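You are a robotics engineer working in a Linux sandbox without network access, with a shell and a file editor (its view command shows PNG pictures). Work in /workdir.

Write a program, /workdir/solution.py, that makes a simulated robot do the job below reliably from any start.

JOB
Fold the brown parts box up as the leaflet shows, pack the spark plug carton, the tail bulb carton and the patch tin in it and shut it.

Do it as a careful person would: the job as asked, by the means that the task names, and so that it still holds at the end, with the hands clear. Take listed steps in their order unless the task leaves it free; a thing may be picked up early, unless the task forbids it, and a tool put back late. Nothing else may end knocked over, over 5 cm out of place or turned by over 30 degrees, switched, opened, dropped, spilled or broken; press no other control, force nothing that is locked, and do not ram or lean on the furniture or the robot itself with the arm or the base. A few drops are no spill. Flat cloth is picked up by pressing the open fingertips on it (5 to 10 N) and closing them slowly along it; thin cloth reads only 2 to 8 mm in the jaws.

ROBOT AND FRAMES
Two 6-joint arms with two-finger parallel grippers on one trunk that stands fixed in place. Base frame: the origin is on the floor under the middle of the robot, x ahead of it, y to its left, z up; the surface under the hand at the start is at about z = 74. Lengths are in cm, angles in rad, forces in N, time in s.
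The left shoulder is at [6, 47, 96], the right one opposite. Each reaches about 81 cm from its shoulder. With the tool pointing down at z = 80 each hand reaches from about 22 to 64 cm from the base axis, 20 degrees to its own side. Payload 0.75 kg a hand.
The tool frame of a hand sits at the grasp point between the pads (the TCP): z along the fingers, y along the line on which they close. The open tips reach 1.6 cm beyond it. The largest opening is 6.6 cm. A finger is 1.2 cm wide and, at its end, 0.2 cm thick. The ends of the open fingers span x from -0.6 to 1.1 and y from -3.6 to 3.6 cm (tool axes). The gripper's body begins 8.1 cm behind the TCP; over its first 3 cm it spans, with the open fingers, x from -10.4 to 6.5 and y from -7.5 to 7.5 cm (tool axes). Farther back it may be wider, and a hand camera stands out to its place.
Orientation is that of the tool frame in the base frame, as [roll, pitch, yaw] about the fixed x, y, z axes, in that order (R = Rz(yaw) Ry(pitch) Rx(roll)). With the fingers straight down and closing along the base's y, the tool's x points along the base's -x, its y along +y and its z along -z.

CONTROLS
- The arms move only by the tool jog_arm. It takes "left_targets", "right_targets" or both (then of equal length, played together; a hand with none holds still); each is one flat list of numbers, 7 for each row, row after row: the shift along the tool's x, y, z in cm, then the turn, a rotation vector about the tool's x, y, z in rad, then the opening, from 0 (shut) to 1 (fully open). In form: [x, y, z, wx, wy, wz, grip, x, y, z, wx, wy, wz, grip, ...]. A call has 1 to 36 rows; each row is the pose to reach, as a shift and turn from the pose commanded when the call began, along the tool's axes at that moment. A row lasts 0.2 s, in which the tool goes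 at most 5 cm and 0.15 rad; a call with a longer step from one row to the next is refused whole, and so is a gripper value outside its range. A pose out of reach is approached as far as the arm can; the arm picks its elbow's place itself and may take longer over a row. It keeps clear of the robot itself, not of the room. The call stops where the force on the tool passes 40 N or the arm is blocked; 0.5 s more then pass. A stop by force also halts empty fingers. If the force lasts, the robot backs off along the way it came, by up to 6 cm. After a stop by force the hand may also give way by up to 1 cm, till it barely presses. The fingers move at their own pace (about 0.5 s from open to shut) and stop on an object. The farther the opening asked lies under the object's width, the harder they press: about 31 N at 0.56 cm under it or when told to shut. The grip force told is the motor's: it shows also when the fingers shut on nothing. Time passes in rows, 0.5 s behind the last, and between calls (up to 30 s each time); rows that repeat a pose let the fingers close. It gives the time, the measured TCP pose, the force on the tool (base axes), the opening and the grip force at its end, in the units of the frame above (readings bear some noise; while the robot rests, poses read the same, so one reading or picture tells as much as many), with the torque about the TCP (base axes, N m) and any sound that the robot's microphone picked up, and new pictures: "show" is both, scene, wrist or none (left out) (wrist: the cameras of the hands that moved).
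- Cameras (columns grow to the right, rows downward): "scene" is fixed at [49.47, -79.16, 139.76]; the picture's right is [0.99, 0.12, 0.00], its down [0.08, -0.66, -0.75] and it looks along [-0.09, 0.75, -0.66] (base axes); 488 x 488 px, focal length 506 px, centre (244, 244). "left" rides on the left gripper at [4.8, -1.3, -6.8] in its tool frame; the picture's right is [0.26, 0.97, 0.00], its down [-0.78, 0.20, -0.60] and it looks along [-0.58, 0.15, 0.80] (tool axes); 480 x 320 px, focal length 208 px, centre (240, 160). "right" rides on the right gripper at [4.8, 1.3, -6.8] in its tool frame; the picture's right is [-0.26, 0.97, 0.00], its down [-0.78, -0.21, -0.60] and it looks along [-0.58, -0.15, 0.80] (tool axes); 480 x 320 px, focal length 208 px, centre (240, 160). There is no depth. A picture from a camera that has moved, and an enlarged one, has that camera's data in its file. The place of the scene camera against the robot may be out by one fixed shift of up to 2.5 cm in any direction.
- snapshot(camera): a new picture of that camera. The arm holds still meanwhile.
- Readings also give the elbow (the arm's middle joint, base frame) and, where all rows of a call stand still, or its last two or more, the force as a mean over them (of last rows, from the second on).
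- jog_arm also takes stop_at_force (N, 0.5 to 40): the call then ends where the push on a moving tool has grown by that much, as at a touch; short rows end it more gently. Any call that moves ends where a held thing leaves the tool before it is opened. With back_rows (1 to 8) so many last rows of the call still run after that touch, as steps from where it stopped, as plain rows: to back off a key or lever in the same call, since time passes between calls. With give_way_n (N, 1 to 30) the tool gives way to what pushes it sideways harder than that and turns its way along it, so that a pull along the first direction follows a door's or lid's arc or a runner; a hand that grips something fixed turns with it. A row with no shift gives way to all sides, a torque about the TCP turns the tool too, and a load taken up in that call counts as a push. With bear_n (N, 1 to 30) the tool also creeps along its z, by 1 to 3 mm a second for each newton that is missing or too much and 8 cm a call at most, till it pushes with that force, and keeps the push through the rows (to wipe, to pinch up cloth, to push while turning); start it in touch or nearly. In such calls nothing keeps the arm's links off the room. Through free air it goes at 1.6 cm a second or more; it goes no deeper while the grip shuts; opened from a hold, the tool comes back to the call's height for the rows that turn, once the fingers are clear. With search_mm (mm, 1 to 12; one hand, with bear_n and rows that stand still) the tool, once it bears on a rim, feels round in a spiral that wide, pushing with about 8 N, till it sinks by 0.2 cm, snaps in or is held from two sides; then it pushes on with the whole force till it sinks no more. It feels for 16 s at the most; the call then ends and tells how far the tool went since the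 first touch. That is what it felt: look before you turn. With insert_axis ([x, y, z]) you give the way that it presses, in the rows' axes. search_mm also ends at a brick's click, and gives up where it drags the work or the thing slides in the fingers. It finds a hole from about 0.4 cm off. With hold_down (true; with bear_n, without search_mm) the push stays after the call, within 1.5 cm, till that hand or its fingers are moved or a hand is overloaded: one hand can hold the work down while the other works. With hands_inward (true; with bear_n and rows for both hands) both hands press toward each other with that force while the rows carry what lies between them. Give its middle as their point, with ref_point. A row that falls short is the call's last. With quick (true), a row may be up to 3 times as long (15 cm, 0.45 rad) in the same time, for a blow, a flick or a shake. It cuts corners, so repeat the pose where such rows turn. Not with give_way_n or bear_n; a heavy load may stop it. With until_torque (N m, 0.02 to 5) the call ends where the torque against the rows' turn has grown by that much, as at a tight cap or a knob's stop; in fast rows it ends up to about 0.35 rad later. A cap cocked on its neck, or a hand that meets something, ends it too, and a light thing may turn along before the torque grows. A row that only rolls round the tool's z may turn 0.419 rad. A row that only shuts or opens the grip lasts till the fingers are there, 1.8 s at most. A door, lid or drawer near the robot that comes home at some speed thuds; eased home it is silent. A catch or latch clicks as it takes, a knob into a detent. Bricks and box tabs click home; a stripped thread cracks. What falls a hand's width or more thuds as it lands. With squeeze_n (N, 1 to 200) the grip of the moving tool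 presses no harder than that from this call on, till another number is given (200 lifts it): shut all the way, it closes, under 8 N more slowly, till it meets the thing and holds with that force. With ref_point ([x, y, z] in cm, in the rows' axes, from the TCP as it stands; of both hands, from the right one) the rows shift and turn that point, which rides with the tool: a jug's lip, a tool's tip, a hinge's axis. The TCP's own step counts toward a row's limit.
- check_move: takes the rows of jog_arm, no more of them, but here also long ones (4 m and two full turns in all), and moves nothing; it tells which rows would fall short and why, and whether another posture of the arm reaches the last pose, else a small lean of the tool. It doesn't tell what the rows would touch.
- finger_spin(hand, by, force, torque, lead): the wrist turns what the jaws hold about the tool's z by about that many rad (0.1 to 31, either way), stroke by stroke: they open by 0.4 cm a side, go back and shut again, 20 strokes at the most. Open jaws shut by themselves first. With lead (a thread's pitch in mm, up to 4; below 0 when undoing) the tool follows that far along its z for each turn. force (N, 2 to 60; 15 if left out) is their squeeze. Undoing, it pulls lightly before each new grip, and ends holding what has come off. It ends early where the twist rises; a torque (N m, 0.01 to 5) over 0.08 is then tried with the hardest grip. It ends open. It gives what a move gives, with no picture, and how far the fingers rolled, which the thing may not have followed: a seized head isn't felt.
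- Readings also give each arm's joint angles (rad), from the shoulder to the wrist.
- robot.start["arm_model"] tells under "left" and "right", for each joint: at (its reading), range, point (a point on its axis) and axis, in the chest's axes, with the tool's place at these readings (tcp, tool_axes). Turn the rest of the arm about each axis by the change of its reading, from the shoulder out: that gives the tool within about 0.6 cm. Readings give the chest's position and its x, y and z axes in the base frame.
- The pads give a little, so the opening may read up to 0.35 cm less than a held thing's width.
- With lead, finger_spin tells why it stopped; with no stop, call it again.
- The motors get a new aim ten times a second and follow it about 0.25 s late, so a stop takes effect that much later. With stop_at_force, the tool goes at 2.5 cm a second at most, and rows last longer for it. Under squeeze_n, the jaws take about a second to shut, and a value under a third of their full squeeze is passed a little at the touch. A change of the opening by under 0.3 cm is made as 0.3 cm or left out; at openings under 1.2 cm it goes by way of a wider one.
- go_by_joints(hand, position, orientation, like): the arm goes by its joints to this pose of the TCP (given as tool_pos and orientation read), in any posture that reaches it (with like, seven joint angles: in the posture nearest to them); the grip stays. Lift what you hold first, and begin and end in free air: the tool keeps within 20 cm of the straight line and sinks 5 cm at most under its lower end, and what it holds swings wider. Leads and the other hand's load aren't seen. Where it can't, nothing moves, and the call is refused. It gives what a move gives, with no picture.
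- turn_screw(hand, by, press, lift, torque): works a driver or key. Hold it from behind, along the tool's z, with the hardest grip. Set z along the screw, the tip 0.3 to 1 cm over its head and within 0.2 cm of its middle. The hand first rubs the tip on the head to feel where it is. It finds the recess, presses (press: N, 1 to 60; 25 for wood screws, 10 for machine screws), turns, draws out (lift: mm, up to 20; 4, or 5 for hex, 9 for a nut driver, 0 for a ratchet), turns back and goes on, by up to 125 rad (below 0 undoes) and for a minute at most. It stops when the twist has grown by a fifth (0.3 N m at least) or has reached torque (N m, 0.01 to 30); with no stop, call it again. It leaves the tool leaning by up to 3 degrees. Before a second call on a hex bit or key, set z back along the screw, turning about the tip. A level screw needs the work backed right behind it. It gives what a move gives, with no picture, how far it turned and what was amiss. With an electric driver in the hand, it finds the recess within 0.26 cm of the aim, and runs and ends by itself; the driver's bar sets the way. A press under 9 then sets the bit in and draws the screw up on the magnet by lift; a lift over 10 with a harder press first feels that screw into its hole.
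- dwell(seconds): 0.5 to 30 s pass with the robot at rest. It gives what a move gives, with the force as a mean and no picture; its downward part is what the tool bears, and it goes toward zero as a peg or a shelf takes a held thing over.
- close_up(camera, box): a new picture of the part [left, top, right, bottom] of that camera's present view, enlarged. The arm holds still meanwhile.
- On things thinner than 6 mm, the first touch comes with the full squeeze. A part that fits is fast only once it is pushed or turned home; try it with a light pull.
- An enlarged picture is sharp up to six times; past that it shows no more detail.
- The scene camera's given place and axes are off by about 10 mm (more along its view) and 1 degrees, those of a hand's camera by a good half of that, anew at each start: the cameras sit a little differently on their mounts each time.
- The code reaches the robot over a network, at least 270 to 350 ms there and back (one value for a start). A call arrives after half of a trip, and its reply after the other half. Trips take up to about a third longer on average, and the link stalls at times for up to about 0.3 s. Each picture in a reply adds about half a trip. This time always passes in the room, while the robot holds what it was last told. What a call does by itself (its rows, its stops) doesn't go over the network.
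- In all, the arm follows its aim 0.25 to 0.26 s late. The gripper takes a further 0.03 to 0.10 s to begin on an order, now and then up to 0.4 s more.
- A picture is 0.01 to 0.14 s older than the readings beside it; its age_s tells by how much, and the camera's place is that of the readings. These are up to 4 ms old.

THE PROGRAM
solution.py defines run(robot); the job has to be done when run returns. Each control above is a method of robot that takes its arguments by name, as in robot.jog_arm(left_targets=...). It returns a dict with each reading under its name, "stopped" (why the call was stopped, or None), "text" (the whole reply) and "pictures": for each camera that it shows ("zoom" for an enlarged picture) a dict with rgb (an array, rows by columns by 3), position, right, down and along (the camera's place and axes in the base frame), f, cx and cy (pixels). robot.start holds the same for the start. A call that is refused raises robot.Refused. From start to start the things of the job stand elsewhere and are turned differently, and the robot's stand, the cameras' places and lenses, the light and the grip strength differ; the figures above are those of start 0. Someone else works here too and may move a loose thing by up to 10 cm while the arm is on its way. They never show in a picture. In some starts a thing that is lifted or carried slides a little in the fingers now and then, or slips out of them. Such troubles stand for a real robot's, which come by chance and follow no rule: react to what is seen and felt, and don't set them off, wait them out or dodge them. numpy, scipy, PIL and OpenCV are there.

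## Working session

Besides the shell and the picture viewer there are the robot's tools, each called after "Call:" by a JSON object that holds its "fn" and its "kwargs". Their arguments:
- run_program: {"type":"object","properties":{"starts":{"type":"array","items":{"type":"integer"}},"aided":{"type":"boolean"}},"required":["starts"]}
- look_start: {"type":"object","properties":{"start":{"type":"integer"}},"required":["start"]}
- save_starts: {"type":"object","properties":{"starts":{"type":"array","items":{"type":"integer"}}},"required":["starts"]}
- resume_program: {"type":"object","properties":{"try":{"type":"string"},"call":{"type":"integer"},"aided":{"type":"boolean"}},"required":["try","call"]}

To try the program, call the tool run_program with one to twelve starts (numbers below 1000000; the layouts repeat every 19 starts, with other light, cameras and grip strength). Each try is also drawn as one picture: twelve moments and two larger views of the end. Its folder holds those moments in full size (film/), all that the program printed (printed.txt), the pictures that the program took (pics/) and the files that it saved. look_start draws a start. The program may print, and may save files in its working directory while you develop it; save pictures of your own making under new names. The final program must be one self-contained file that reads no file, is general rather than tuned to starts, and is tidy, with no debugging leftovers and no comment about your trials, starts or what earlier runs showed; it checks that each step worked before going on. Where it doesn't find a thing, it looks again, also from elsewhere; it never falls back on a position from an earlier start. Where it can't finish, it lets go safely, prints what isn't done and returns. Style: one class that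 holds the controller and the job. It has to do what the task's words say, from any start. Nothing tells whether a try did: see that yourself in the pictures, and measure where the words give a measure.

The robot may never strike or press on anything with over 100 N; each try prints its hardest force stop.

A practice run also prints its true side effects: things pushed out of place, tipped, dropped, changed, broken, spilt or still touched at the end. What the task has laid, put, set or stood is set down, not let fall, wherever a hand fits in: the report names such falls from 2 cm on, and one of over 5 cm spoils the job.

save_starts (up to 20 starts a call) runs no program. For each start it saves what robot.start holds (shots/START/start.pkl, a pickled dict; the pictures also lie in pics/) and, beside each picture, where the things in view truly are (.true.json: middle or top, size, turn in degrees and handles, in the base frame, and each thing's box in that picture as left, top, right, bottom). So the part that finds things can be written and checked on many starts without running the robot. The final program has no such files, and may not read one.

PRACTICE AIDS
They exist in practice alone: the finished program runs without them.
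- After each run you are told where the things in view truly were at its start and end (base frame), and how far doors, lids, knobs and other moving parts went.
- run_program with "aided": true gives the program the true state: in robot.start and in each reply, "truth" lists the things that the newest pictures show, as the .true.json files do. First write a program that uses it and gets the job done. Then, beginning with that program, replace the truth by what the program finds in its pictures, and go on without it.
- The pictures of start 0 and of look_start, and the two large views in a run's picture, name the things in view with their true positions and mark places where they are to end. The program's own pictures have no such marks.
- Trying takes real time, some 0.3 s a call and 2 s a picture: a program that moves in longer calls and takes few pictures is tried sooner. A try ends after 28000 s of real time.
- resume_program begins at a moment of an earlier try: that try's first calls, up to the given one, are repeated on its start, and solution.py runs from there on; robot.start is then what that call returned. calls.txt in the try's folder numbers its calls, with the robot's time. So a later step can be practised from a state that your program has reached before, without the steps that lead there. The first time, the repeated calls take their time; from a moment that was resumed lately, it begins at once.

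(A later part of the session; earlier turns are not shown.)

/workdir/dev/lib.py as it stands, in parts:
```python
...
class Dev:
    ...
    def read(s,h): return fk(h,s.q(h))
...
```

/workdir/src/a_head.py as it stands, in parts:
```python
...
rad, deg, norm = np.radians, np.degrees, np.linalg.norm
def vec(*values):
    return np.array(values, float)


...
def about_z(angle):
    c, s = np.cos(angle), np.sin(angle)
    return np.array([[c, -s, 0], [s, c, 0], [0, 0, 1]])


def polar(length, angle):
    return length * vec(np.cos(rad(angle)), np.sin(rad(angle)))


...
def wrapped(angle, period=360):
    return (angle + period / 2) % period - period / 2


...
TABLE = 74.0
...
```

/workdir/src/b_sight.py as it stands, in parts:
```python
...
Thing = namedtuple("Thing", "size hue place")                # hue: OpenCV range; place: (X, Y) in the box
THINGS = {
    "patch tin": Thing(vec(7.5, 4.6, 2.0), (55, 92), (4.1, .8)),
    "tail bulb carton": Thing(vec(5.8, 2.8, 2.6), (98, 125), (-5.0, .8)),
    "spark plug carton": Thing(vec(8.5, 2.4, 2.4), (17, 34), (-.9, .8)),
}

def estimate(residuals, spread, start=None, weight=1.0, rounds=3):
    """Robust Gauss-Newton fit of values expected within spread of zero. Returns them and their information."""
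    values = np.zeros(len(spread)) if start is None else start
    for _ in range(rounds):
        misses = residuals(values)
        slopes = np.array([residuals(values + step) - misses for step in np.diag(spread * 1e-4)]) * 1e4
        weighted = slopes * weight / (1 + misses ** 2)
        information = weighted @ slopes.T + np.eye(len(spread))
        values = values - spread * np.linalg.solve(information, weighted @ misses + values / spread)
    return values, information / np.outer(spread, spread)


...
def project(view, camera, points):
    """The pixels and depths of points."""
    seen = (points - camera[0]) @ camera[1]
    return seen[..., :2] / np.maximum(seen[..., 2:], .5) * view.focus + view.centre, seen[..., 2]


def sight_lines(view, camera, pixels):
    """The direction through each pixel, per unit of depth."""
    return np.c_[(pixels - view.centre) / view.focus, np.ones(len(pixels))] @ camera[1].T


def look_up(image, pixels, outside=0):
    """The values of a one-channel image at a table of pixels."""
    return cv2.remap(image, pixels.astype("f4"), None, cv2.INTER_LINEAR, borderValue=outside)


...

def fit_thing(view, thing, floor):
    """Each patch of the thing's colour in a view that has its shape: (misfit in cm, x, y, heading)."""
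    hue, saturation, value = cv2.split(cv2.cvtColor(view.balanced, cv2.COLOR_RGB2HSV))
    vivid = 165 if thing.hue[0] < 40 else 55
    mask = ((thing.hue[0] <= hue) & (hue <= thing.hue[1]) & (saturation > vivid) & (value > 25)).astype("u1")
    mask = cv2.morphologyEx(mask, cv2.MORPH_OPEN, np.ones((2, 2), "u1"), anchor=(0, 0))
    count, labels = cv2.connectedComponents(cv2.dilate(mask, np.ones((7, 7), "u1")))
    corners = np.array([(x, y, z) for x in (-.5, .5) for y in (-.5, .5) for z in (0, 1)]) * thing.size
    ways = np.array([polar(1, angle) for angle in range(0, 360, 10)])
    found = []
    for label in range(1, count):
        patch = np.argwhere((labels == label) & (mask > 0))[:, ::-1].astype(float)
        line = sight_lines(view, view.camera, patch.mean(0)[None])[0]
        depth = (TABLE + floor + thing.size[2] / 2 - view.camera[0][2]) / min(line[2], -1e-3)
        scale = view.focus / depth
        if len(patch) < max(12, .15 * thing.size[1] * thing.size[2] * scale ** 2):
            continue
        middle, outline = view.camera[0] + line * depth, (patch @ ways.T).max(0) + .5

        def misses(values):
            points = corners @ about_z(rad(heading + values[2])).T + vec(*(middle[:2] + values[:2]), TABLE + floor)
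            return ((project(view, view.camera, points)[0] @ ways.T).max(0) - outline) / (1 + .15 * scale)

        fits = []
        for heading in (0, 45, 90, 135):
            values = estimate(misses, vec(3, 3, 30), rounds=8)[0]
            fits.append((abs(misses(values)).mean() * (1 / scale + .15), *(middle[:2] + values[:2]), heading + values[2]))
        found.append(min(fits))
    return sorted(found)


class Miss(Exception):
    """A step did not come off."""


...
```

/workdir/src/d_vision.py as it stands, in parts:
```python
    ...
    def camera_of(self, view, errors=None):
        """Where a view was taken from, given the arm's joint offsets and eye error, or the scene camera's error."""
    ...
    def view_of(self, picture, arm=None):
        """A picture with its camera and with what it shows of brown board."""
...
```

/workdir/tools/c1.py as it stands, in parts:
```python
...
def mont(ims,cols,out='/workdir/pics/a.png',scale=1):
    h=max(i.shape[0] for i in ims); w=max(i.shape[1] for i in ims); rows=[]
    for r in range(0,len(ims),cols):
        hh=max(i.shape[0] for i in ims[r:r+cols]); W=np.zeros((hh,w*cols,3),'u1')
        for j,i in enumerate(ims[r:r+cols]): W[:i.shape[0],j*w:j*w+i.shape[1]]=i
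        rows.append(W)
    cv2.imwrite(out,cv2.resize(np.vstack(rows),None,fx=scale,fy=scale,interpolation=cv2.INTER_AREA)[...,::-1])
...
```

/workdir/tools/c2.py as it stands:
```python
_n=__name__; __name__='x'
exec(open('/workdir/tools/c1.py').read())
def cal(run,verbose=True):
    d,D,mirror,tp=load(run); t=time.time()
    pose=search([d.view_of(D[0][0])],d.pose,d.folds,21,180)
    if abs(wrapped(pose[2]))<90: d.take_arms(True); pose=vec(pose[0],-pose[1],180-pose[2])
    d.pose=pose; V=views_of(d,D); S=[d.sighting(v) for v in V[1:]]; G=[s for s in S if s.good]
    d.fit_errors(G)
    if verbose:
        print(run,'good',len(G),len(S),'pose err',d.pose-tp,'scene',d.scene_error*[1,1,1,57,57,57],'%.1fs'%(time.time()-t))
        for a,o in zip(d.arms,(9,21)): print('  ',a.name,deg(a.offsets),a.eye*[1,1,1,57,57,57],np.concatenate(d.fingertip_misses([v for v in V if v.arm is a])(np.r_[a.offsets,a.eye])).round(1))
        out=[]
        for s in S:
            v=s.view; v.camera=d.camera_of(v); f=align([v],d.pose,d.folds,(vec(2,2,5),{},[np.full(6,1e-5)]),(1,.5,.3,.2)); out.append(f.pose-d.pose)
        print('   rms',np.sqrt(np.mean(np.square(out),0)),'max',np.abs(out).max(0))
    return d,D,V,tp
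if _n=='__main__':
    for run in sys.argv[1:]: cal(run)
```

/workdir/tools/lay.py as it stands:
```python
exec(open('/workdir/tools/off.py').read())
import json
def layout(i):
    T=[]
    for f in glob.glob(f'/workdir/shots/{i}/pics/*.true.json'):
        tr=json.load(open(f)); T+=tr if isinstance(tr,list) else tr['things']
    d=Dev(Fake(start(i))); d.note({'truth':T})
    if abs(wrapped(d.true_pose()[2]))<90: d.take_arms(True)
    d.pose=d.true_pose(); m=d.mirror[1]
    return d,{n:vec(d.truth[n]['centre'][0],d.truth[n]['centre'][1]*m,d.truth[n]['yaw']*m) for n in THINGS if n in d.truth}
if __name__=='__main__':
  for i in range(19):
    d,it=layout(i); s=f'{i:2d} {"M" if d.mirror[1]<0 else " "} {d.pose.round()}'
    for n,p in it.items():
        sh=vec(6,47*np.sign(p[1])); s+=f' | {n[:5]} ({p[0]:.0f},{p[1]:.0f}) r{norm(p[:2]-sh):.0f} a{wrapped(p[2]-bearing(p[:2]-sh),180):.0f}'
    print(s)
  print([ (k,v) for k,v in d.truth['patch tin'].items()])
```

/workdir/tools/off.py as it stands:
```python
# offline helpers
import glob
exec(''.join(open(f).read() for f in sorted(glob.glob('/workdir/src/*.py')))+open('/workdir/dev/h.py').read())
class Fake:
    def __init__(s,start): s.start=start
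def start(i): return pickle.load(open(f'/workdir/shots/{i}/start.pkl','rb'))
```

```bash
cd /workdir; cat > tools/it1.py <<'E'
__name__='x'
exec(open('/workdir/tools/lay.py').read())
for i in range(19):
    d,it=layout(i); st=start(i); s=f'{i:2d}'
    v=d.view_of(st['pictures']['scene']); t=time.time()
    for n,p in it.items():
        c=[x for x in fit_thing(v,THINGS[n],0) if 20<x[1]<80 and abs(x[2])<62]
        s+=f' | {n[:5]} '+' '.join('[%.2f %.1f %.1f %.0f]'%(x[0],x[1]-p[0],x[2]-p[1],wrapped(x[3]-p[2],180)) for x in c[:2])
    print(s,'%.1fs'%(time.time()-t))
E
python3 tools/it1.py; cat > /tmp/t.py <<'E'
__name__='x'
exec(open('/workdir/tools/c2.py').read())
for run in ('071_start0','071_start11'):
    d,D,V,tp=cal(run,False); m=d.mirror[1]; print(run)
    for v in V:
        s=''
        for n in THINGS:
            p=vec(d.truth[n]['centre'][0],d.truth[n]['centre'][1]*m,d.truth[n]['yaw']*m); v.camera=d.camera_of(v)
            c=[x for x in fit_thing(v,THINGS[n],0) if 20<x[1]<80 and abs(x[2])<62]
            s+=f' | {n[:5]} '+' '.join('[%.2f %.1f %.1f %.0f]'%(x[0],x[1]-p[0],x[2]-p[1],wrapped(x[3]-p[2],180)) for x in c[:2])
        print(v.arm and v.arm.name,s)
E
python3 /tmp/t.py
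```

```text
 0 | patch [0.26 0.2 2.0 2] | tail  [0.09 0.4 1.9 -7] | spark [0.36 0.6 1.4 16] 0.1s
 1 | patch [0.18 -0.2 -2.0 -0] | tail  [0.12 -0.4 -1.5 -6] | spark [1.19 -1.8 -0.2 32] 0.0s
 2 | patch [0.22 0.7 -0.5 -1] | tail  [0.11 1.1 -1.2 2] | spark [0.30 0.9 -1.1 2] 0.0s
 3 | patch [0.26 -1.9 -0.1 0] | tail  [0.78 -1.8 -2.6 3] | spark [0.89 -3.6 -2.4 30] 0.0s
 4 | patch [0.30 0.3 0.2 4] | tail  [0.69 -0.7 2.3 -89] | spark [1.13 3.1 5.2 25] 0.0s
 5 | patch [0.14 -0.5 -1.4 0] | tail  [0.12 0.9 -0.0 -1] | spark [0.18 0.3 0.2 5] 0.0s
 6 | patch [0.20 -3.1 0.2 1] | tail  [0.09 -4.2 0.3 1] | spark [0.33 -4.0 0.0 -2] 0.0s
 7 | patch  | tail  [0.12 -2.8 -0.2 -0] | spark [1.25 -1.6 1.5 7] 0.0s
 8 | patch [0.35 -2.0 -0.5 -2] | tail  [0.24 -1.7 -2.0 10] | spark [0.50 -1.3 -2.0 10] 0.0s
 9 | patch [0.24 0.9 -1.0 6] | tail  [0.10 0.7 0.2 -0] | spark [0.21 0.7 0.2 -1] 0.0s
10 | patch [0.35 -1.6 -0.4 -14] | tail  [0.27 -2.4 -1.1 4] | spark [0.24 -2.1 -1.1 1] 0.0s
11 | patch [0.15 0.1 -0.1 -0] | tail  [0.09 0.4 0.3 0] | spark  0.0s
12 | patch [0.47 0.9 -3.3 18] | tail  [0.20 0.4 -2.0 -2] | spark [0.96 2.7 -1.9 -7] 0.0s
13 | patch [0.32 4.2 0.4 26] | tail  [0.09 2.6 0.8 3] | spark [0.24 2.2 1.2 4] 0.0s
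14 | patch [0.20 0.6 -1.9 0] | tail  [0.08 1.0 -3.0 1] | spark [0.30 0.8 -3.0 11] 0.0s
15 | patch [0.39 0.1 -0.9 -7] | tail  [0.19 0.4 -2.7 -2] | spark [0.91 2.1 -2.9 -67] [1.21 -2.5 2.1 -66] 0.0s
16 | patch [1.64 -3.5 0.1 -22] | tail  [0.06 -0.5 -0.6 0] | spark [0.25 -0.4 -0.6 -4] 0.0s
17 | patch [0.33 -1.2 1.4 -0] | tail  [0.10 -1.5 0.3 -2] | spark [0.36 -1.3 0.5 -2] 0.0s
18 | patch [0.20 -2.8 0.9 -0] | tail  [0.08 -1.7 0.5 -7] | spark [0.42 -2.0 -0.3 -6] 0.0s
071_start0
None  | patch [0.23 -0.4 -0.3 1] | tail  [0.08 -0.0 0.5 -5] | spark [0.33 -0.1 0.2 14]
None  | patch [1.65 -2.2 3.5 -35] | tail  [0.06 0.0 0.1 -2] | spark [0.19 -0.0 0.1 6]
left  | patch  | tail   | spark 
left  | patch  | tail  [0.12 0.2 -0.4 -2] | spark 
left  | patch  | tail  [0.12 0.4 -0.4 4] | spark [0.17 0.3 -0.4 6]
left  | patch [0.58 1.8 -1.3 -57] | tail   | spark 
left  | patch [0.31 -0.5 0.2 -21] | tail   | spark 
left  | patch  | tail   | spark 
left  | patch  | tail   | spark 
right  | patch  | tail  [0.15 0.3 -0.5 11] | spark [1.33 4.9 4.7 49]
right  | patch [0.79 -0.9 -1.7 -33] | tail   | spark 
right  | patch [0.49 0.4 0.3 -32] | tail   | spark 
right  | patch  | tail  [0.52 0.1 2.1 83] | spark [0.23 0.4 -0.7 9]
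right  | patch  | tail   | spark [1.49 -3.0 1.7 76]
right  | patch  | tail  [0.15 0.4 -0.3 26] | spark 
071_start11
None  | patch [0.21 -1.0 -0.3 -1] | tail  [0.09 -0.6 -0.2 1] | spark [0.32 -0.5 0.5 3]
None  | patch  | tail  [0.04 -0.6 -0.4 1] | spark [0.21 -0.4 0.1 2]
left  | patch  | tail  [0.12 -0.8 -0.5 -7] | spark 
left  | patch  | tail  [0.08 -0.4 -0.7 -1] | spark 
left  | patch  | tail  [0.81 2.0 2.3 -27] | spark [0.23 -0.5 -0.4 4]
left  | patch [0.22 -1.1 -0.2 6] | tail   | spark 
left  | patch  | tail   | spark 
left  | patch [0.57 0.2 -1.0 39] | tail  [0.90 1.8 -0.2 -67] | spark 
right  | patch  | tail  [0.16 -0.9 -1.2 0] | spark 
right  | patch [0.35 -1.5 -0.5 12] | tail   | spark 
right  | patch [0.19 -1.0 -0.8 6] | tail   | spark 
right  | patch  | tail  [0.49 0.8 -1.1 -17] | spark 
right  | patch  | tail  [1.22 0.2 -0.6 -5] | spark [0.37 -0.1 -0.4 9]
right  | patch  | tail   | spark [1.79 -3.2 -0.4 35]
right  | patch  | tail  [0.14 -0.6 -0.9 -1] | spark 
```

```bash
cd /workdir; cat > tools/it2.py <<'E'
__name__='x'
exec(open('/workdir/tools/lay.py').read()); exec(open('/workdir/tools/c1.py').read())
ims=[]
for n in THINGS:
  for i in range(18):
    d,it=layout(i); st=start(i); v=d.view_of(st['pictures']['scene']); p=it[n]
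    px,dep=project(v,v.camera,vec(p[0],p[1],75)); h=int(7*v.focus/dep)
    c=cv2.getRectSubPix(st['pictures']['scene']['rgb'],(2*h,2*h),tuple(px)); ims.append(cv2.resize(c,(140,140),interpolation=cv2.INTER_CUBIC))
mont(ims,9)
E
python3 tools/it2.py
```

```text
(no output)
```

View /workdir/pics/a.png

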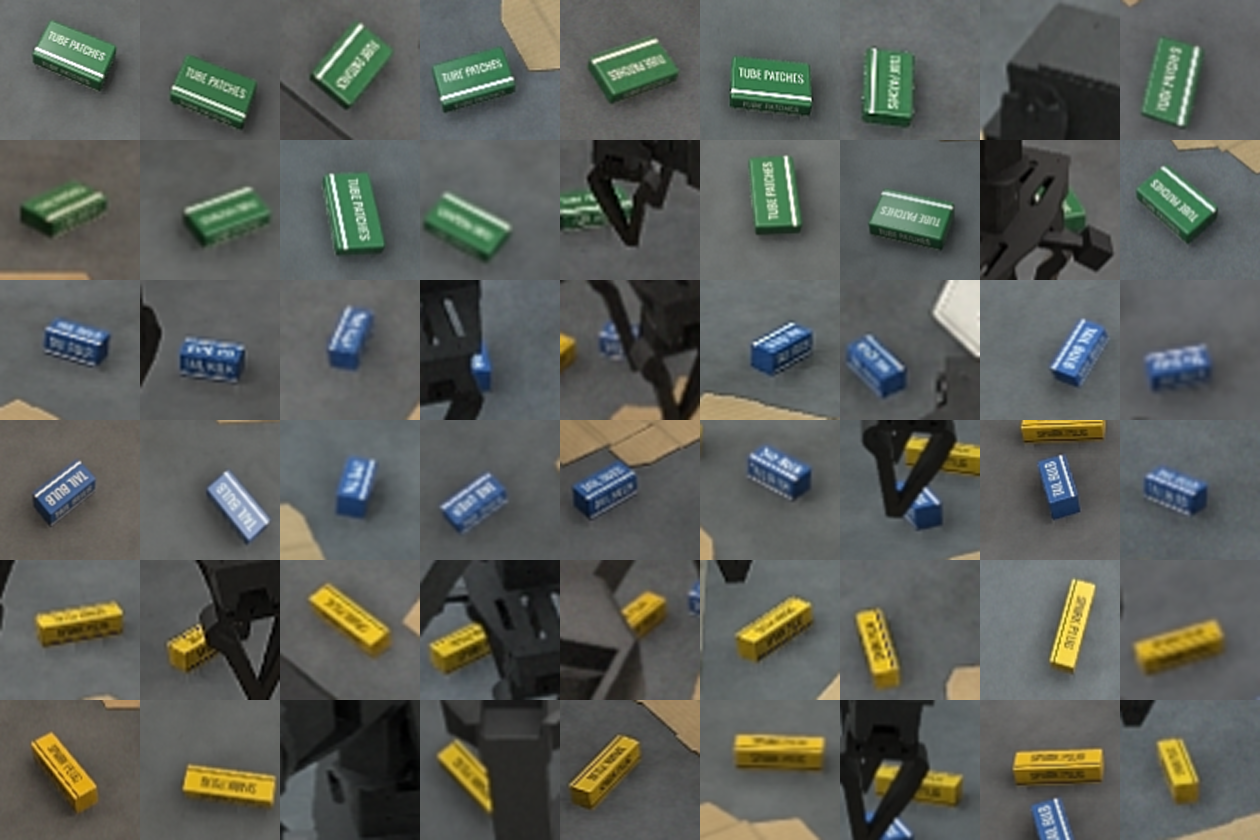

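```bash
cd /workdir; cat dev/e16.py; cat runs/054_start11/printed.txt | cut -c1-190 | head -40; echo; cat runs/055_start11/printed.txt | cut -c1-190 | head -20;  echo; cat runs/056_start11/printed.txt | cut -c1-190 | head -20
```

```text
def run(robot):
    d=Dev(robot); d.load('/workdir/runs/048_start11/free.pkl'); d.fix(); d.hide=('Rbe','Lbe')
    k=Pinch(d,'left',(-.2,-7.65,0),(0,-1,0),(-1,0,0),8); k.side=-1; ro=-50; w=5.5
    k.go((9,13,-10,w),(7.5,7,ro,w),tag='out'); d.settle('left')
    pol=lambda a,r=8.7:(r*np.cos(rad(a)),r*np.sin(rad(a)),ro,w)
    k.go(pol(50),pol(60),pol(70),pol(80),step=1,tag='80')
    k.go(pol(90),pol(100),(-2.9,8,ro,w),step=1,tag='in')
    k.side=1
    k.go((.3,3.4,ro,w),step=1,tag='up'); d.zoom()
    k.go((.3,3.3,-35,4.6),step=1,turn=.07,tag='35')
    k.go((.3,3.2,-20,4),step=1,turn=.07,tag='20'); d.zoom()
    k.go((.3,2.5,0,3),step=1,turn=.07,tag='0'); d.zoom(); d.save('rolled')
    k.side=0
    k.go((-.33,2.2,0,1,0,0),rest=4,squeeze_n=200,tag='pinch'); d.zoom()
    letgo(d,'left',3,6); d.zoom(); d.save('front')
140 out in (8.48 -0.04 6.35) out (12.15 -0.02 2.29) w 5.47 sh 0.9 F [0 0 0] Rs=83 Ls=87 Lfe=88 fw=35 top=15 in=1 box(0.0,0.0,0.1) y-179 t0
141 100 in (-1.27 0.25 8.97) out (2.39 0.23 4.90) w 5.47 sh 0.1 F [-2  4  2] Rs=83 Ls=87 Lfe=90 fw=89 top=21 in=3 box(0.0,0.0,0.1) y-179 t0
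142 45 in (-2.65 0.31 8.14) out (0.73 0.30 4.22) w 5.17 sh 0.4 F [-2  4  4] Rs=83 Ls=87 Lfe=91 fw=91 top=36 in=10 box(0.0,0.0,0.1) y-179 t0
143 70 in (-3.50 0.23 7.05) out (0.57 0.24 3.94) w 5.13 sh -0.0 F [-2  5  4] Rs=84 Ls=87 Lfe=99 fw=91 top=54 in=11 box(0.0,0.0,0.1) y-179 t0
144 90 in (-3.91 0.31 5.80) out (0.40 0.32 3.64) w 4.83 sh -0.0 F [-3  4  6] Rs=86 Ls=87 Lfe=98 fw=91 top=73 in=13 box(0.0,0.0,0.1) y-179 t0
145 120 in (-3.79 0.25 4.47) out (0.13 0.25 3.42) w 4.05 sh -0.6 F [-2  4  6] Rs=89 Ls=89 Lfe=96 fw=91 top=80 in=28 box(0.0,0.0,0.1) y-179 t0
147 alone in (-3.87 0.17 4.39) out (0.05 0.18 3.35) w 4.05 sh -0.3 F [-3  3  5] Rs=90 Ls=89 Lfe=96 fw=91 top=84 in=26 box(0.0,0.0,0.1) y-179 t0
saved half at call 148
149 145 in (-3.22 0.17 3.41) out (0.10 0.17 3.07) w 3.33 sh -0.4 F [-2  1  6] Rs=90 Ls=90 Rfe=91 Lfe=91 fw=89 top=97 in=31 box(0.0,0.1,0.1) y-179 t0
STOPPED stopped in row 3 (left hand): the held thing left the tool; the commanded pose is now the measured one
152 pinch in (-1.87 0.12 2.64) out (0.00 0.11 2.62) w 1.87 sh -0.1 F [-1  1  8] Rs=90 Ls=90 Rfe=90 Lfe=90 fw=89 top=97 in=63 box(0.0,0.2,0.1) y-180 t0
154 pinch in (-1.80 0.12 2.61) out (-0.03 0.11 2.59) w 1.77 sh -2.0 F [-2  2  7] Rs=90 Ls=90 Rfe=90 Lfe=90 fw=89 top=95 in=65 box(0.0,0.2,0.1) y-180 t0
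157 off l [ 0.47 -7.49  7.67] err [-0.18 -0.15 -0.38] F [ 0  1 -3] Rs=89 Ls=89 Rfe=89 Lfe=89 fw=88 top=87 in=53 bw=1 lid=1 box(0.7,-1.6,4.2) y-179 t9
saved front at call 158

149 a in (-4.37 0.31 3.07) out (0.17 0.30 2.62) w 4.56 sh -0.2 F [-2  3  3] Rs=90 Ls=90 Rfe=93 Lfe=93 fw=91 top=96 in=26 box(0.0,0.1,0.1) y-179 t0
STOPPED stopped in row 3 (left hand): the held thing left the tool; the commanded pose is now the measured one
151 b in (-3.55 0.29 2.01) out (0.19 0.28 1.89) w 3.74 sh 0.7 F [-1  1  6] Rs=90 Ls=90 Rfe=92 Lfe=92 fw=90 top=98 in=40 box(0.0,0.1,0.1) y-179 t0
152 c in (-2.76 0.24 1.21) out (0.10 0.23 1.19) w 2.86 sh -0.2 F [-2  2  6] Rs=90 Ls=90 Rfe=91 Lfe=91 fw=90 top=98 in=56 box(0.0,0.1,0.1) y-179 t0
154 pinch in (-2.15 0.13 1.15) out (0.06 0.12 1.12) w 2.21 sh -0.1 F [ 2 -5  1] Rs=90 Ls=90 Rfe=90 Lfe=90 fw=89 top=91 in=71 box(0.1,0.1,0.1) y-179 t0
155 pinch in (-1.60 0.12 1.19) out (0.03 0.11 1.17) w 1.63 sh -1.9 F [ 2 -4  2] Rs=89 Ls=90 Rfe=90 Lfe=90 fw=89 top=77 in=92 box(0.1,0.1,0.2) y-179 t0
25.6
saved pinched at call 156
157 roll in (-1.32 0.21 1.05) out (0.17 0.19 1.24) w 1.5 sh -3.6 F [-2  4  7] Rs=88 Ls=89 Rfe=91 Lfe=91 fw=90 top=70 in=103 box(0.0,0.1,0.2) y-180 t0
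158 roll in (-0.88 0.24 1.17) out (-0.07 0.24 1.05) w 0.82 sh 1.5 F [ 2 -2  0] Rs=88 Ls=88 Rfe=90 Lfe=90 fw=90 top=71 in=110 bw=-2 box(0.0,0.2,1.3) y-179 t8
159 roll in (-0.83 0.19 1.08) out (-0.01 0.19 1.07) w 0.82 sh 0.6 F [-3  4 10] Rs=88 Ls=88 Rfe=90 Lfe=90 fw=90 top=71 in=109 box(-0.1,0.1,0.2) y-179 t0
161 open in (-2.92 0.05 0.52) out (2.32 0.04 0.54) w 5.24 sh 0.2 F [-2  2  1] Rs=88 Ls=88 Rfe=90 Lfe=90 fw=90 top=70 in=108 box(-0.1,0.1,0.2) y-179 t0

Rs=88 Ls=88 Rfe=90 Lfe=90 fw=90 top=70 in=108 box(0.0,0.0,0.2) y-179 t0
167 over l [-0.   -7.21  6.12] err [-0.   -0.02 -0.18] F [-1  2  0] Rs=88 Ls=88 Rfe=90 Lfe=90 fw=90 top=70 in=108 box(0.0,0.0,0.2) y-179 t0
168 press l [ 0.05 -7.25  5.68] err [ 0.05 -0.06  0.18] F [ 1 -2 11] Rs=88 Ls=88 Rfe=90 Lfe=90 fw=90 top=70 in=108 box(0.0,0.0,0.1) y-179 t0
169 press l [ 0.11 -7.3   5.63] err [ 0.11 -0.1   0.13] F [ 0 -1 15] Rs=88 Ls=88 Rfe=90 Lfe=90 fw=90 top=70 in=108 box(0.0,0.0,0.1) y-179 t0
170 press l [ 0.07 -7.34  5.62] err [ 0.07 -0.14  0.12] F [ 0  0 20] Rs=88 Ls=88 Rfe=90 Lfe=90 fw=90 top=70 in=108 box(0.0,0.0,0.1) y-179 t0
171 press l [ 0.07 -7.34  5.62] err [ 0.07 -0.14  0.12] F [-1  1 25] Rs=88 Ls=88 Rfe=90 Lfe=90 fw=90 top=70 in=108 box(0.0,0.0,0.2) y-179 t0
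clock: 517.2
left_tool_pos: [36.01, 6.75, 80.88]
left_orientation: [3.088, 0.147, 1.562]
left_force: [0.6, -0.5, 22.7]
left_mean force: [0.61, -0.56, 24.74]
left_ft_torque: [-0.16, -0.49, 0.05]
left_width: 3.98
left_finger_force: 1.0
left_joint angles: [0.911, 0.614, 0.0, 1.538, 0.063, 0.841, -0.703]
left_elbow: [19.61, 29.48, 117.14]
right_tool_pos: [26.59, -37.72, 107.36]
right_orientation: [-3.129, 0.038, 3.11]
right_force: [0.2, 0.9, -1.3]
right_mean force: [0.49, -0.07, -0.24]
```

```bash
cd /workdir; for r in 060 062 069 070; do echo "== $r"; cat runs/${r}_start11/printed.txt | cut -c1-170 | tail -n 22 | grep -v '^{' ; done
```

```text
== 060
223 captured in (0.58 -0.06 3.00) out (0.78 -0.06 2.99) w 0.2 sh -0.9 F [ 4  2 -1] lid=2 Rw=94 Lw=87 box(-0.7,0.1,0.3) y175 t1
224 over in (-2.27 -0.87 2.12) out (-2.13 -0.88 2.27) w 0.2 sh -0.5 F [1 2 3] lid=1 Rw=94 Lw=136 box(-1.0,0.7,0.1) y172 t0
225 held in (-2.27 -0.88 2.08) out (-2.14 -0.88 2.23) w 0.2 sh 0.3 F [1 2 3] lid=1 Rw=94 Lw=136 box(-1.0,0.7,0.2) y172 t0
226 back in (-0.06 -0.11 2.90) out (0.14 -0.11 2.90) w 0.2 sh 1.5 F [-3 -2  1] bw=-2 lid=-3 Rw=94 Lw=90 flap=3 box(0.1,0.3,0.4) y177 t2
228 off r [-9.25 21.75  6.95] err [-0.05 -0.09  0.23] F [-1 -1 -2] Rw=94 Lw=79 flap=1 box(0.1,0.3,0.2) y177 t0
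232 toe in (-5.05 -0.05 0.29) out (1.26 -0.04 1.98) w 6.53 sh 0.0 F [ 2  0 23] Rw=94 Lw=79 flap=1 box(0.0,0.0,0.2) y177 t0
233 120 in (-5.05 -0.17 0.41) out (-1.63 -0.21 2.81) w 4.18 sh 0.3 F [ 5  4 16] Rw=94 Lw=123 flap=1 box(0.1,0.1,0.2) y176 t0
234 top in (-5.11 -0.37 0.36) out (-3.08 -0.33 1.41) w 2.28 sh 0.8 F [ 4  3 15] Rw=94 Lw=159 flap=1 box(0.2,0.3,0.2) y176 t0
235 held in (-5.13 -0.37 0.35) out (-3.08 -0.33 1.41) w 2.31 sh 0.6 F [ 2  2 15] Rw=94 Lw=158 flap=1 box(0.2,0.3,0.2) y176 t0
236 off in (-4.83 0.06 6.00) out (1.54 0.07 7.72) w 6.6 sh 0.6 F [ 0  0 -2] Rw=94 Lw=94 flap=1 box(0.1,0.2,0.2) y177 t0
saved wings at call 237
242 seated in (-1.19 -0.05 0.08) out (4.89 -0.08 -0.16) w 6.09 sh -0.0 F [ 0  0 20] Rw=94 Lw=94 flap=1 box(0.0,0.0,0.2) y176 t0
244 peel in (-1.19 -0.24 0.19) out (3.23 -0.26 2.88) w 5.17 sh 0.3 F [-10  -4  25] Rw=94 Lw=94 flap=46 box(0.0,0.0,0.2) y176 t0
245 open in (-1.24 0.23 0.51) out (5.32 0.24 0.50) w 6.56 sh 0.7 F [ 2  1 -2] Rw=94 Lw=94 flap=20 box(-0.1,-0.4,0.2) y177 t0
246 again in (-0.42 0.08 0.88) out (4.26 0.07 0.03) w 4.76 sh 0.6 F [ 2  1 -1] Rw=94 Lw=94 flap=20 box(0.0,0.0,0.2) y177 t0
247 wedge in (0.98 0.13 0.63) out (3.97 0.13 0.10) w 3.03 sh 0.5 F [ 2  1 -1] Rw=94 Lw=94 flap=20 box(0.0,0.0,0.2) y177 t0
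248 lift in (1.43 0.23 1.24) out (3.22 0.22 0.99) w 1.8 sh -0.5 F [0 0 1] Rw=94 Lw=94 flap=32 box(0.1,-0.3,0.2) y177 t0
249 lift in (1.27 0.23 2.33) out (2.15 0.23 2.26) w 0.88 sh -1.3 F [0 0 1] Rw=94 Lw=94 flap=55 box(0.1,-0.4,0.2) y177 t0
250 captured in (0.31 0.22 3.11) out (0.68 0.22 3.11) w 0.37 sh -0.2 F [-1  0  2] Rw=94 Lw=94 flap=79 box(0.0,-0.3,0.2) y177 t0
251 over in (-1.00 0.16 2.92) out (-0.81 0.16 2.97) w 0.2 sh -1.0 F [-2 -1  1] Rw=94 Lw=94 flap=102 box(-0.1,-0.4,0.2) y177 t0
252 back in (-0.28 0.20 3.07) out (-0.08 0.20 3.07) w 0.2 sh 0.6 F [ 2  1 -2] Rw=94 Lw=94 flap=89 box(0.0,-0.4,0.2) y177 t0
saved flap at call 253
== 062
256 hold l [-0.52 -1.85  0.41] err [-0.52 -0.84  0.12] F [-3  2 16] Lw=94 flap=88 box(-0.1,0.1,0.1) y177 t0
257 up in (25.52 0.20 12.30) out (25.71 0.20 12.24) w 0.2 sh 0.9 F [-1 -2 -3] bw=19 lid=13 flap=40 box(0.0,0.0,0.1) y177 t0
258 up in (16.63 0.20 19.78) out (16.83 0.20 19.82) w 0.2 sh 0.5 F [-3 -3  0] bw=50 lid=14 flap=38 box(0.0,0.0,0.1) y177 t0
259 back in (24.67 0.23 12.71) out (24.87 0.24 12.70) w 0.2 sh 1.5 F [1 0 0] bw=26 lid=4 flap=56 box(0.0,0.0,0.1) y177 t0
261 off r [-0.24 24.88 17.72] err [-0.49 -0.25  0.01] F [ 0  0 -2] bw=15 lid=-1 flap=53 box(0.0,0.0,0.1) y177 t0
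263 behind in (26.29 0.90 4.12) out (26.29 0.90 4.12) w 0.0 sh -0.1 F [ -5 -10   4] bw=15 lid=-1 Lw=94 flap=57 box(-0.1,-0.2,0.1) y178 t0
264 90 in (8.14 0.44 17.68) out (8.14 0.44 17.68) w 0.0 sh 0.5 F [-3 -2  0] bw=81 lid=11 Rw=94 Lw=94 flap=53 box(-0.2,-0.3,0.1) y178 t0
266 40 in (21.19 0.14 11.14) out (21.19 0.14 11.14) w 0.0 sh 0.8 F [0 1 0] bw=41 lid=2 Rw=94 Lw=94 flap=53 box(-0.2,-0.3,0.1) y178 t0
saved open at call 267
272 hold l [-0.15 -7.46  5.87] err [-0.13 -0.06  0.07] F [ 1  0 17] bw=41 lid=1 Rw=94 Lw=94 flap=53 box(0.0,-0.1,0.2) y178 t0
273 90 in (8.13 0.37 17.55) out (8.13 0.37 17.55) w 0.0 sh 0.5 F [-2 -2  0] bw=83 lid=7 Rw=94 Lw=94 flap=53 box(-0.1,-0.1,0.2) y178 t0
274 lid in (2.01 0.40 9.57) out (2.01 0.40 9.57) w 0.0 sh 0.3 F [0 0 4] bw=90 lid=52 Rw=94 Lw=94 flap=53 box(-0.1,-0.1,0.1) y178 t0
saved half at call 275
== 069
297 push r 3.26 off 0.17 l [ 0.61 -5.73  5.84] err [0.61 0.37 0.14] F [ 0 -2  1] bw=90.5 lid=73.9 flap=110.7 box(0.3,0.3,0.1) y179 t0
298 push r 3.19 off 0.28 l [ 0.18 -6.57  5.75] err [0.19 0.03 0.15] F [-3  2 -1] bw=90.2 lid=75.1 flap=97.7 box(-0.0,0.3,0.1) y179 t0
299 push r 3.22 off 0.26 l [ 0.22 -7.43  5.83] err [0.23 0.06 0.23] F [-3  3 -1] bw=89.5 lid=75.4 flap=96.8 box(0.1,-0.6,0.1) y179 t0
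300 push r 3.25 off 0.29 l [ 0.22 -8.15  5.84] err [0.23 0.13 0.24] F [-2  3  0] bw=88.9 lid=75.9 flap=96.0 box(0.1,-1.3,0.1) y178 t0
302 down r 3.10 off 0.33 l [ 0.15 -8.13  5.41] err [0.16 0.32 0.82] F [ 1  2 12] bw=86.4 lid=80.7 flap=94.7 box(0.1,-1.4,0.2) y178 t0
303 down r 3.14 off 0.33 l [ 0.08 -7.89  5.25] err [0.09 0.53 1.66] F [ 3  0 18] bw=86.4 lid=81.0 flap=99.3 box(0.1,-1.4,0.1) y178 t0
304 down r 3.12 off 0.33 l [ 0.   -7.59  5.1 ] err [0.04 0.8  2.33] F [ 4 -3 22] bw=86.5 lid=81.4 flap=104.9 box(0.1,-1.4,0.1) y178 t0
305 down r 3.11 off 0.36 l [-0.05 -7.54  5.06] err [-0.01  0.84  2.38] F [ 5 -3 27] bw=86.5 lid=81.6 flap=106.3 box(0.1,-1.4,0.1) y178 t0
307 away in (14.00 -0.00 11.94) out (14.00 -0.00 11.94) w 0.0 sh -0.0 F [ 2  1 -2] bw=86.5 lid=81.7 flap=106.6 box(0.1,-1.4,0.1) y178 t0
saved pressed at call 309
310 free r -2.96 off 3.47 l [  0.17 -11.03  12.05] err [ 0.18 -0.02  0.05] F [-2  1 -2] bw=86.4 lid=80.4 flap=92.8 box(0.2,-2.2,0.1) y178 t0
Rs=89.8 Ls=89.8 Rfe=89.6 Lbe=89.4 fw=89.5 top=94.2 in=84.9 bw=86.4 lid=80.4 Rw=93.7 Lw=93.3 flap=92.8 box(0.2,-2.2,0.1) y178 t0
Rs=89.8 Ls=89.8 Rfe=89.6 Lbe=89.4 fw=89.5 top=94.2 in=84.9 bw=86.4 lid=80.4 Rw=93.7 Lw=93.3 flap=92.8 box(0.2,-2.2,0.1) y178 t0
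== 070
311 over in (4.93 -0.22 8.58) out (4.93 -0.22 8.58) w 0.0 sh 0.7 F [0 0 3] fw=89.5 top=94.3 in=84.9 bw=86.3 lid=80.3 flap=92.8 box(0.0,0.0,0.1) y178 t0
313 press in (5.19 -0.12 7.05) out (5.19 -0.12 7.05) w 0.0 sh 1.0 F [0 0 2] fw=89.5 top=94.3 in=84.9 bw=87.0 lid=86.3 flap=91.4 box(0.0,0.0,0.1) y178 t0
314 press in (5.32 -0.03 6.42) out (5.32 -0.03 6.42) w 0.0 sh 0.9 F [ 0 -1  2] fw=89.5 top=94.3 in=84.9 bw=87.2 lid=88.8 flap=90.0 box(0.0,0.0,0.1) y178 t0
315 press in (5.44 -0.16 5.57) out (5.44 -0.16 5.57) w 0.0 sh 1.1 F [0 0 2] fw=89.5 top=94.3 in=84.9 bw=87.5 lid=92.1 flap=87.5 box(0.0,-0.1,0.1) y178 t0
316 press in (5.42 -0.13 5.08) out (5.42 -0.13 5.08) w 0.0 sh 1.0 F [0 0 2] fw=89.5 top=94.3 in=84.9 bw=87.6 lid=94.0 flap=85.8 box(0.0,0.0,0.1) y178 t0
317 press in (5.55 -0.26 4.88) out (5.55 -0.26 4.88) w 0.0 sh 0.4 F [ 2 -2  4] fw=89.5 top=94.3 in=84.9 bw=87.7 lid=94.9 flap=84.8 box(0.1,-0.1,0.1) y178 t0
318 press in (5.58 -0.29 4.77) out (5.58 -0.29 4.77) w 0.0 sh 0.3 F [ 2 -3  9] fw=89.5 top=94.3 in=84.9 bw=87.9 lid=94.8 flap=84.9 box(0.1,-0.1,0.1) y178 t0
321 free in (4.88 0.18 12.03) out (4.88 0.18 12.03) w 0.0 sh -0.0 F [ 0 -1 -2] fw=89.5 top=94.3 in=84.9 bw=87.7 lid=94.9 flap=84.8 box(0.1,-0.1,0.2) y178 t0
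Rs=89.8 Ls=89.8 Rfe=89.6 Rbe=89.5 fw=89.5 top=94.3 in=84.9 bw=87.7 lid=94.9 Rw=93.3 Lw=92.9 flap=84.8 box(0.1,-0.1,0.2) y178 t0
Rs=89.8 Ls=89.8 Rfe=89.6 Rbe=89.5 fw=89.5 top=94.3 in=84.9 bw=87.7 lid=94.9 Rw=93.3 Lw=92.9 flap=84.8 box(0.1,-0.1,0.2) y178 t0
```

```bash
cd /workdir; python3 - <<'E'
s=open('src/b_sight.py').read()
i=s.index('def fit_thing'); j=s.index('class Miss')
s=s[:i]+'''def fit_thing(view, thing, floor):
    """Fits the thing's shape to each patch of its colour in a view. Returns pairs of misfit (cm) and pose."""
    hue, saturation, value = cv2.split(cv2.cvtColor(view.balanced, cv2.COLOR_RGB2HSV))
    mask = (thing.hue[0] <= hue) & (hue <= thing.hue[1]) & (saturation > thing.vivid) & (np.ptp(view.balanced, 2) > 22)
    count, labels = cv2.connectedComponents(cv2.dilate(mask.astype("u1"), np.ones((7, 7), "u1")))
    corners = np.array([(x, y, z) for x in (-.5, .5) for y in (-.5, .5) for z in (0, 1)]) * thing.size
    ways = np.array([polar(1, angle) for angle in range(0, 360, 10)])
    found = []
    for label in range(1, count):
        patch = np.argwhere((labels == label) & mask)[:, ::-1].astype(float)
        line = sight_lines(view, view.camera, patch.mean(0)[None])[0]
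        depth = (TABLE + floor + thing.size[2] / 2 - view.camera[0][2]) / min(line[2], -1e-3)
        middle, scale = view.camera[0] + line * depth, view.focus / depth
        if len(patch) < .5 * thing.size[1] * thing.size[2] * scale ** 2 or not (20 < middle[0] < 80 and abs(middle[1]) < 65):
            continue
        farthest = patch[(patch @ ways.T).argmax(0)]
        covered = look_up(view.hidden, (farthest + 3 * ways)[None], 1)[0] > .5

        def misses(values):
            points = corners @ about_z(rad(heading + values[2])).T + vec(*(middle[:2] + values[:2]), TABLE + floor)
            gaps = (project(view, view.camera, points)[0] @ ways.T).max(0) - (farthest * ways).sum(1) + values[3]
            return np.where(covered & (gaps > 0), 0, gaps) / (1 + .1 * scale)

        fits = []
        for heading in (0, 45, 90, 135):
            values = estimate(misses, vec(3, 3, 30, .4), rounds=8)[0]
            fits.append((abs(misses(values)).mean() * (1 / scale + .1) + .3 * covered.mean() + .2 / scale,
                         vec(*(middle[:2] + values[:2]), heading + values[2])))
        found.append(min(fits, key=lambda fit: fit[0]))
    return found


'''+s[j:]
i=s.index('Thing = '); j=s.index('def estimate')
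s=s[:i]+'''Thing = namedtuple("Thing", "size hue vivid slot")           # hue and least saturation as in OpenCV; slot: X in the box
THINGS = {
    "patch tin": Thing(vec(7.5, 4.6, 2.0), (55, 92), 70, 4.3),
    "tail bulb carton": Thing(vec(5.8, 2.8, 2.6), (98, 125), 55, -5.0),
    "spark plug carton": Thing(vec(8.5, 2.4, 2.4), (17, 34), 155, -.8),
}


'''+s[j:]
open('src/b_sight.py','w').write(s)
E
sed -i 's/c=\[x for x in fit_thing(v,THINGS\[n\],0) if .*/c=sorted((x[0],*x[1]) for x in fit_thing(v,THINGS[n],0))/' tools/it1.py /tmp/t.py; python3 tools/it1.py; python3 /tmp/t.py | grep '\['
```

```text
 0 | patch [0.58 0.6 1.5 -11] | tail  [0.14 0.6 1.5 -2] | spark [0.19 0.9 0.9 5] 0.1s
 1 | patch [0.25 -0.1 -2.0 -2] | tail  [0.17 -0.2 -1.8 -7] | spark [0.56 -0.4 -1.2 12] 0.1s
 2 | patch [0.27 0.7 -0.2 -0] | tail  [0.16 1.0 -0.7 2] | spark [0.18 0.7 -0.7 -1] 0.1s
 3 | patch [0.36 -1.8 -0.0 -1] | tail  [0.29 -1.5 -1.3 -17] | spark [0.34 -3.4 -2.0 8] 0.1s
 4 | patch [0.43 0.3 -0.1 9] | tail  [0.48 0.7 3.0 65] | spark [0.35 2.1 2.0 6] 0.1s
 5 | patch [0.26 -0.3 -1.4 6] | tail  [0.18 1.1 -0.5 1] | spark [0.16 0.5 -0.2 1] 0.1s
 6 | patch [0.22 -3.0 -0.1 1] | tail  [0.14 -4.1 -0.1 1] | spark [0.20 -4.1 -0.4 2] 0.1s
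 7 | patch  | tail  [0.14 -3.0 -0.0 -1] | spark [0.45 -2.0 -0.3 6] 0.1s
 8 | patch [0.42 -2.0 -0.8 -8] | tail  [0.24 -1.5 -3.2 -3] | spark [0.32 -1.7 -2.9 4] 0.1s
 9 | patch [0.38 0.6 -1.0 6] | tail  [0.14 0.5 0.2 -1] | spark [0.15 0.5 0.4 -0] 0.1s
10 | patch [0.40 -2.1 -0.5 -13] | tail  [0.21 -2.7 -1.0 1] | spark [0.17 -2.3 -1.2 -1] 0.1s
11 | patch [0.18 0.2 -0.2 1] | tail  [0.14 0.5 0.0 -0] | spark  0.1s
12 | patch [0.43 0.5 -3.3 11] | tail  [0.25 -0.1 -2.0 -3] | spark [0.27 -0.4 -1.4 -8] 0.1s
13 | patch [0.38 4.7 -0.7 41] | tail  [0.14 2.3 0.9 1] | spark [0.17 1.9 1.3 1] 0.1s
14 | patch [0.28 0.7 -1.8 0] | tail  [0.12 1.2 -2.8 0] | spark [0.17 1.0 -2.4 0] 0.1s
15 | patch [0.62 0.6 -1.6 -17] | tail  [0.26 0.5 -2.6 -5] | spark [0.25 0.3 -3.1 -16] [0.34 -2.6 -2.1 25] 0.1s
16 | patch [0.31 0.6 1.1 88] | tail  [0.11 -0.7 -0.6 1] | spark [0.16 -0.7 -0.5 -1] 0.1s
17 | patch [0.36 -1.2 1.3 0] | tail  [0.14 -1.4 -0.1 0] | spark [0.21 -1.2 -0.2 -0] 0.1s
18 | patch [0.26 -2.6 0.9 0] | tail  [0.21 -1.8 -0.0 -1] | spark [0.21 -2.4 -1.2 -1] 0.1s
None  | patch [0.49 -0.1 -0.5 -8] | tail  [0.13 0.2 0.2 -2] | spark [0.17 0.2 -0.2 4]
None  | patch  | tail  [0.11 0.2 0.1 -3] | spark [0.14 0.2 -0.2 3]
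left  | patch  | tail  [0.19 0.4 0.1 -1] | spark 
left  | patch  | tail  [0.14 0.5 -0.0 5] | spark [0.11 0.3 -0.2 3]
left  | patch [0.34 1.7 -5.4 -78] | tail   | spark 
left  | patch [0.36 -0.1 -1.0 -25] | tail   | spark 
right  | patch  | tail  [0.19 0.6 0.4 -14] | spark [0.35 3.6 1.1 -24]
right  | patch [0.33 0.0 -1.1 -14] | tail   | spark 
right  | patch [0.34 0.9 -0.0 -27] | tail   | spark 
right  | patch  | tail  [0.34 -0.7 1.0 24] | spark [0.24 0.5 -0.5 -1]
right  | patch  | tail  [0.17 0.6 0.6 18] | spark 
None  | patch [0.24 -0.9 -0.4 0] | tail  [0.15 -0.5 -0.5 -1] | spark [0.19 -0.3 -0.2 1]
None  | patch  | tail  [0.09 -0.5 -0.5 -0] | spark [0.15 -0.3 -0.3 1]
left  | patch  | tail  [0.19 -0.1 -0.5 -2] | spark 
left  | patch  | tail  [0.15 -0.3 -0.5 -0] | spark 
left  | patch  | tail  [0.35 -1.2 -0.2 -20] | spark [0.16 -0.5 -0.3 2]
left  | patch [0.31 -0.6 -1.1 3] | tail   | spark 
left  | patch [0.34 -0.4 0.6 -34] | tail   | spark 
right  | patch  | tail  [0.16 -0.7 -0.6 2] | spark 
right  | patch [0.25 -0.3 -0.5 -5] | tail   | spark 
right  | patch [0.29 -1.0 -1.3 -0] | tail   | spark 
right  | patch  | tail  [0.33 -0.4 -1.5 -16] | spark 
right  | patch  | tail   | spark [0.27 -0.3 -0.2 6]
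right  | patch  | tail  [0.14 -0.4 -0.5 0] | spark 
```

```bash
cd /workdir; cat > tools/it2.py <<'E'
__name__='x'
exec(open('/workdir/tools/lay.py').read()); exec(open('/workdir/tools/c1.py').read())
ims=[]
n='patch tin'; thing=THINGS[n]
for i in (0,3,4,10,12,15):
    d,it=layout(i); st=start(i); v=d.view_of(st['pictures']['scene']); p=it[n]
    px,dep=project(v,v.camera,vec(p[0],p[1],75)); h=int(7*v.focus/dep)
    hue, saturation, value = cv2.split(cv2.cvtColor(v.balanced, cv2.COLOR_RGB2HSV))
    mask = (thing.hue[0] <= hue) & (hue <= thing.hue[1]) & (saturation > thing.vivid) & (np.ptp(v.balanced, 2) > 22)
    for im in (v.balanced,np.dstack([mask*255,v.hidden*255,v.balanced[...,2]]).astype('u1')):
        c=cv2.getRectSubPix(im,(2*h,2*h),tuple(px.round())); ims.append(cv2.resize(c,(200,200),interpolation=cv2.INTER_NEAREST))
mont(ims,6)
E
python3 tools/it2.py
```

```text
(no output)
```

View /workdir/pics/a.png

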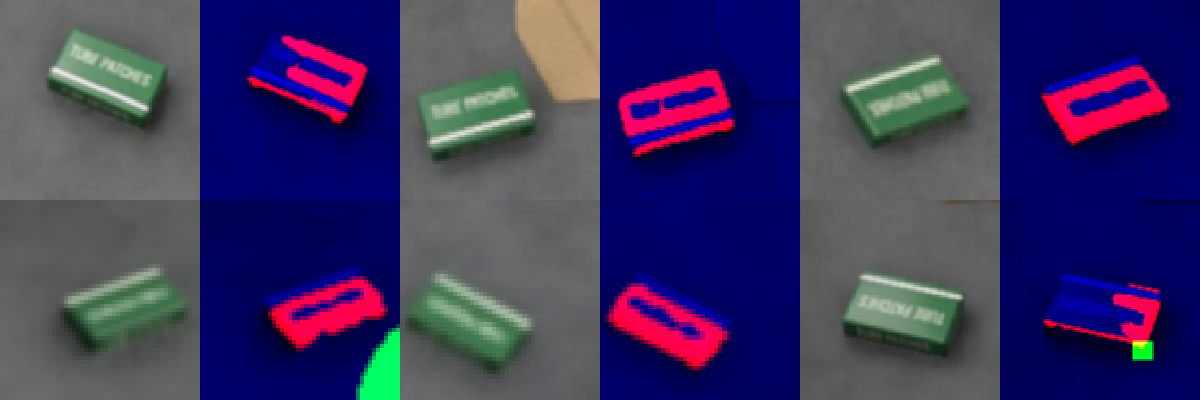

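```bash
cd /workdir; python3 - <<'E'
s=open('src/b_sight.py').read()
s=s.replace("(55, 92), 70, 4.3","(50, 88), (25, 12), 4.3").replace("(98, 125), 55, -5.0","(98, 125), (45, 22), -5.0").replace("(17, 34), 155, -.8","(17, 34), (155, 22), -.8")
s=s.replace("""    hue, saturation, value = cv2.split(cv2.cvtColor(view.balanced, cv2.COLOR_RGB2HSV))
    mask = (thing.hue[0] <= hue) & (hue <= thing.hue[1]) & (saturation > thing.vivid) & (np.ptp(view.balanced, 2) > 22)
""","""    hue, saturation, _ = cv2.split(cv2.cvtColor(view.balanced, cv2.COLOR_RGB2HSV))
    mask = ((thing.hue[0] <= hue) & (hue <= thing.hue[1]) & (saturation > thing.vivid[0])
            & (np.ptp(view.balanced, 2) > thing.vivid[1]))
""").replace("""Thing = namedtuple("Thing", "size hue vivid slot")           # hue and least saturation as in OpenCV; slot: X in the box""","""# hue: OpenCV range; vivid: least saturation and chroma; slot: X in the box
Thing = namedtuple("Thing", "size hue vivid slot")""")
open('src/b_sight.py','w').write(s)
E
python3 tools/it1.py | cut -d'|' -f1-3; python3 /tmp/t.py | grep 'patch \[' | cut -d'|' -f1-2
```

```text
 0 | patch [0.16 0.3 1.9 -0] | tail  [0.13 0.6 1.5 -2] 
 1 | patch [0.16 -0.1 -2.1 -0] | tail  [0.16 -0.2 -1.8 -7] 
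 2 | patch [0.19 0.8 -0.2 -1] | tail  [0.15 1.0 -0.8 3] 
 3 | patch [0.18 -1.8 -0.4 -1] | tail  [0.29 -1.5 -1.3 -17] 
 4 | patch [0.13 0.4 0.1 1] | tail  [0.48 0.7 3.0 65] 
 5 | patch [0.14 -0.4 -1.5 0] | tail  [0.17 1.1 -0.5 0] 
 6 | patch [0.16 -3.0 -0.1 2] | tail  [0.14 -4.1 -0.1 1] 
 7 | patch  | tail  [0.12 -3.0 -0.1 -1] 
 8 | patch [0.17 -1.9 -0.7 -0] | tail  [0.23 -1.5 -2.9 -2] 
 9 | patch [0.16 0.6 -0.7 1] | tail  [0.14 0.5 0.2 -1] 
10 | patch [0.21 -2.0 -0.5 -5] | tail  [0.13 -2.8 -0.9 -3] 
11 | patch [0.10 0.2 -0.2 1] | tail  [0.14 0.6 0.0 -0] 
12 | patch [0.27 0.5 -3.2 8] | tail  [0.20 0.0 -2.0 -2] 
13 | patch [0.26 4.0 0.3 11] | tail  [0.15 2.3 0.9 1] 
14 | patch [0.14 0.7 -1.8 0] | tail  [0.12 1.2 -2.8 0] 
15 | patch [0.25 0.3 -1.2 -9] | tail  [0.24 0.4 -2.5 -1] 
16 | patch [0.30 0.5 0.8 88] | tail  [0.11 -0.7 -0.6 1] 
17 | patch [0.16 -1.2 1.2 0] | tail  [0.13 -1.4 -0.1 0] 
18 | patch [0.13 -2.7 0.7 0] | tail  [0.21 -1.8 -0.0 -1] 
None  | patch [0.15 -0.3 -0.4 -1] 
None  | patch [0.31 -1.0 -1.4 -73] 
left  | patch [0.28 0.7 -2.7 -86] 
left  | patch [0.18 -0.4 -0.7 -4] 
right  | patch [0.21 -0.1 -0.6 -5] 
right  | patch [0.34 0.7 0.3 -27] 
None  | patch [0.12 -0.9 -0.4 1] 
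left  | patch [0.15 -0.8 -0.9 1] 
left  | patch [0.34 -0.5 0.2 11] 
right  | patch [0.23 -0.5 -0.4 -4] 
right  | patch [0.20 -0.9 -0.8 -1] 
```

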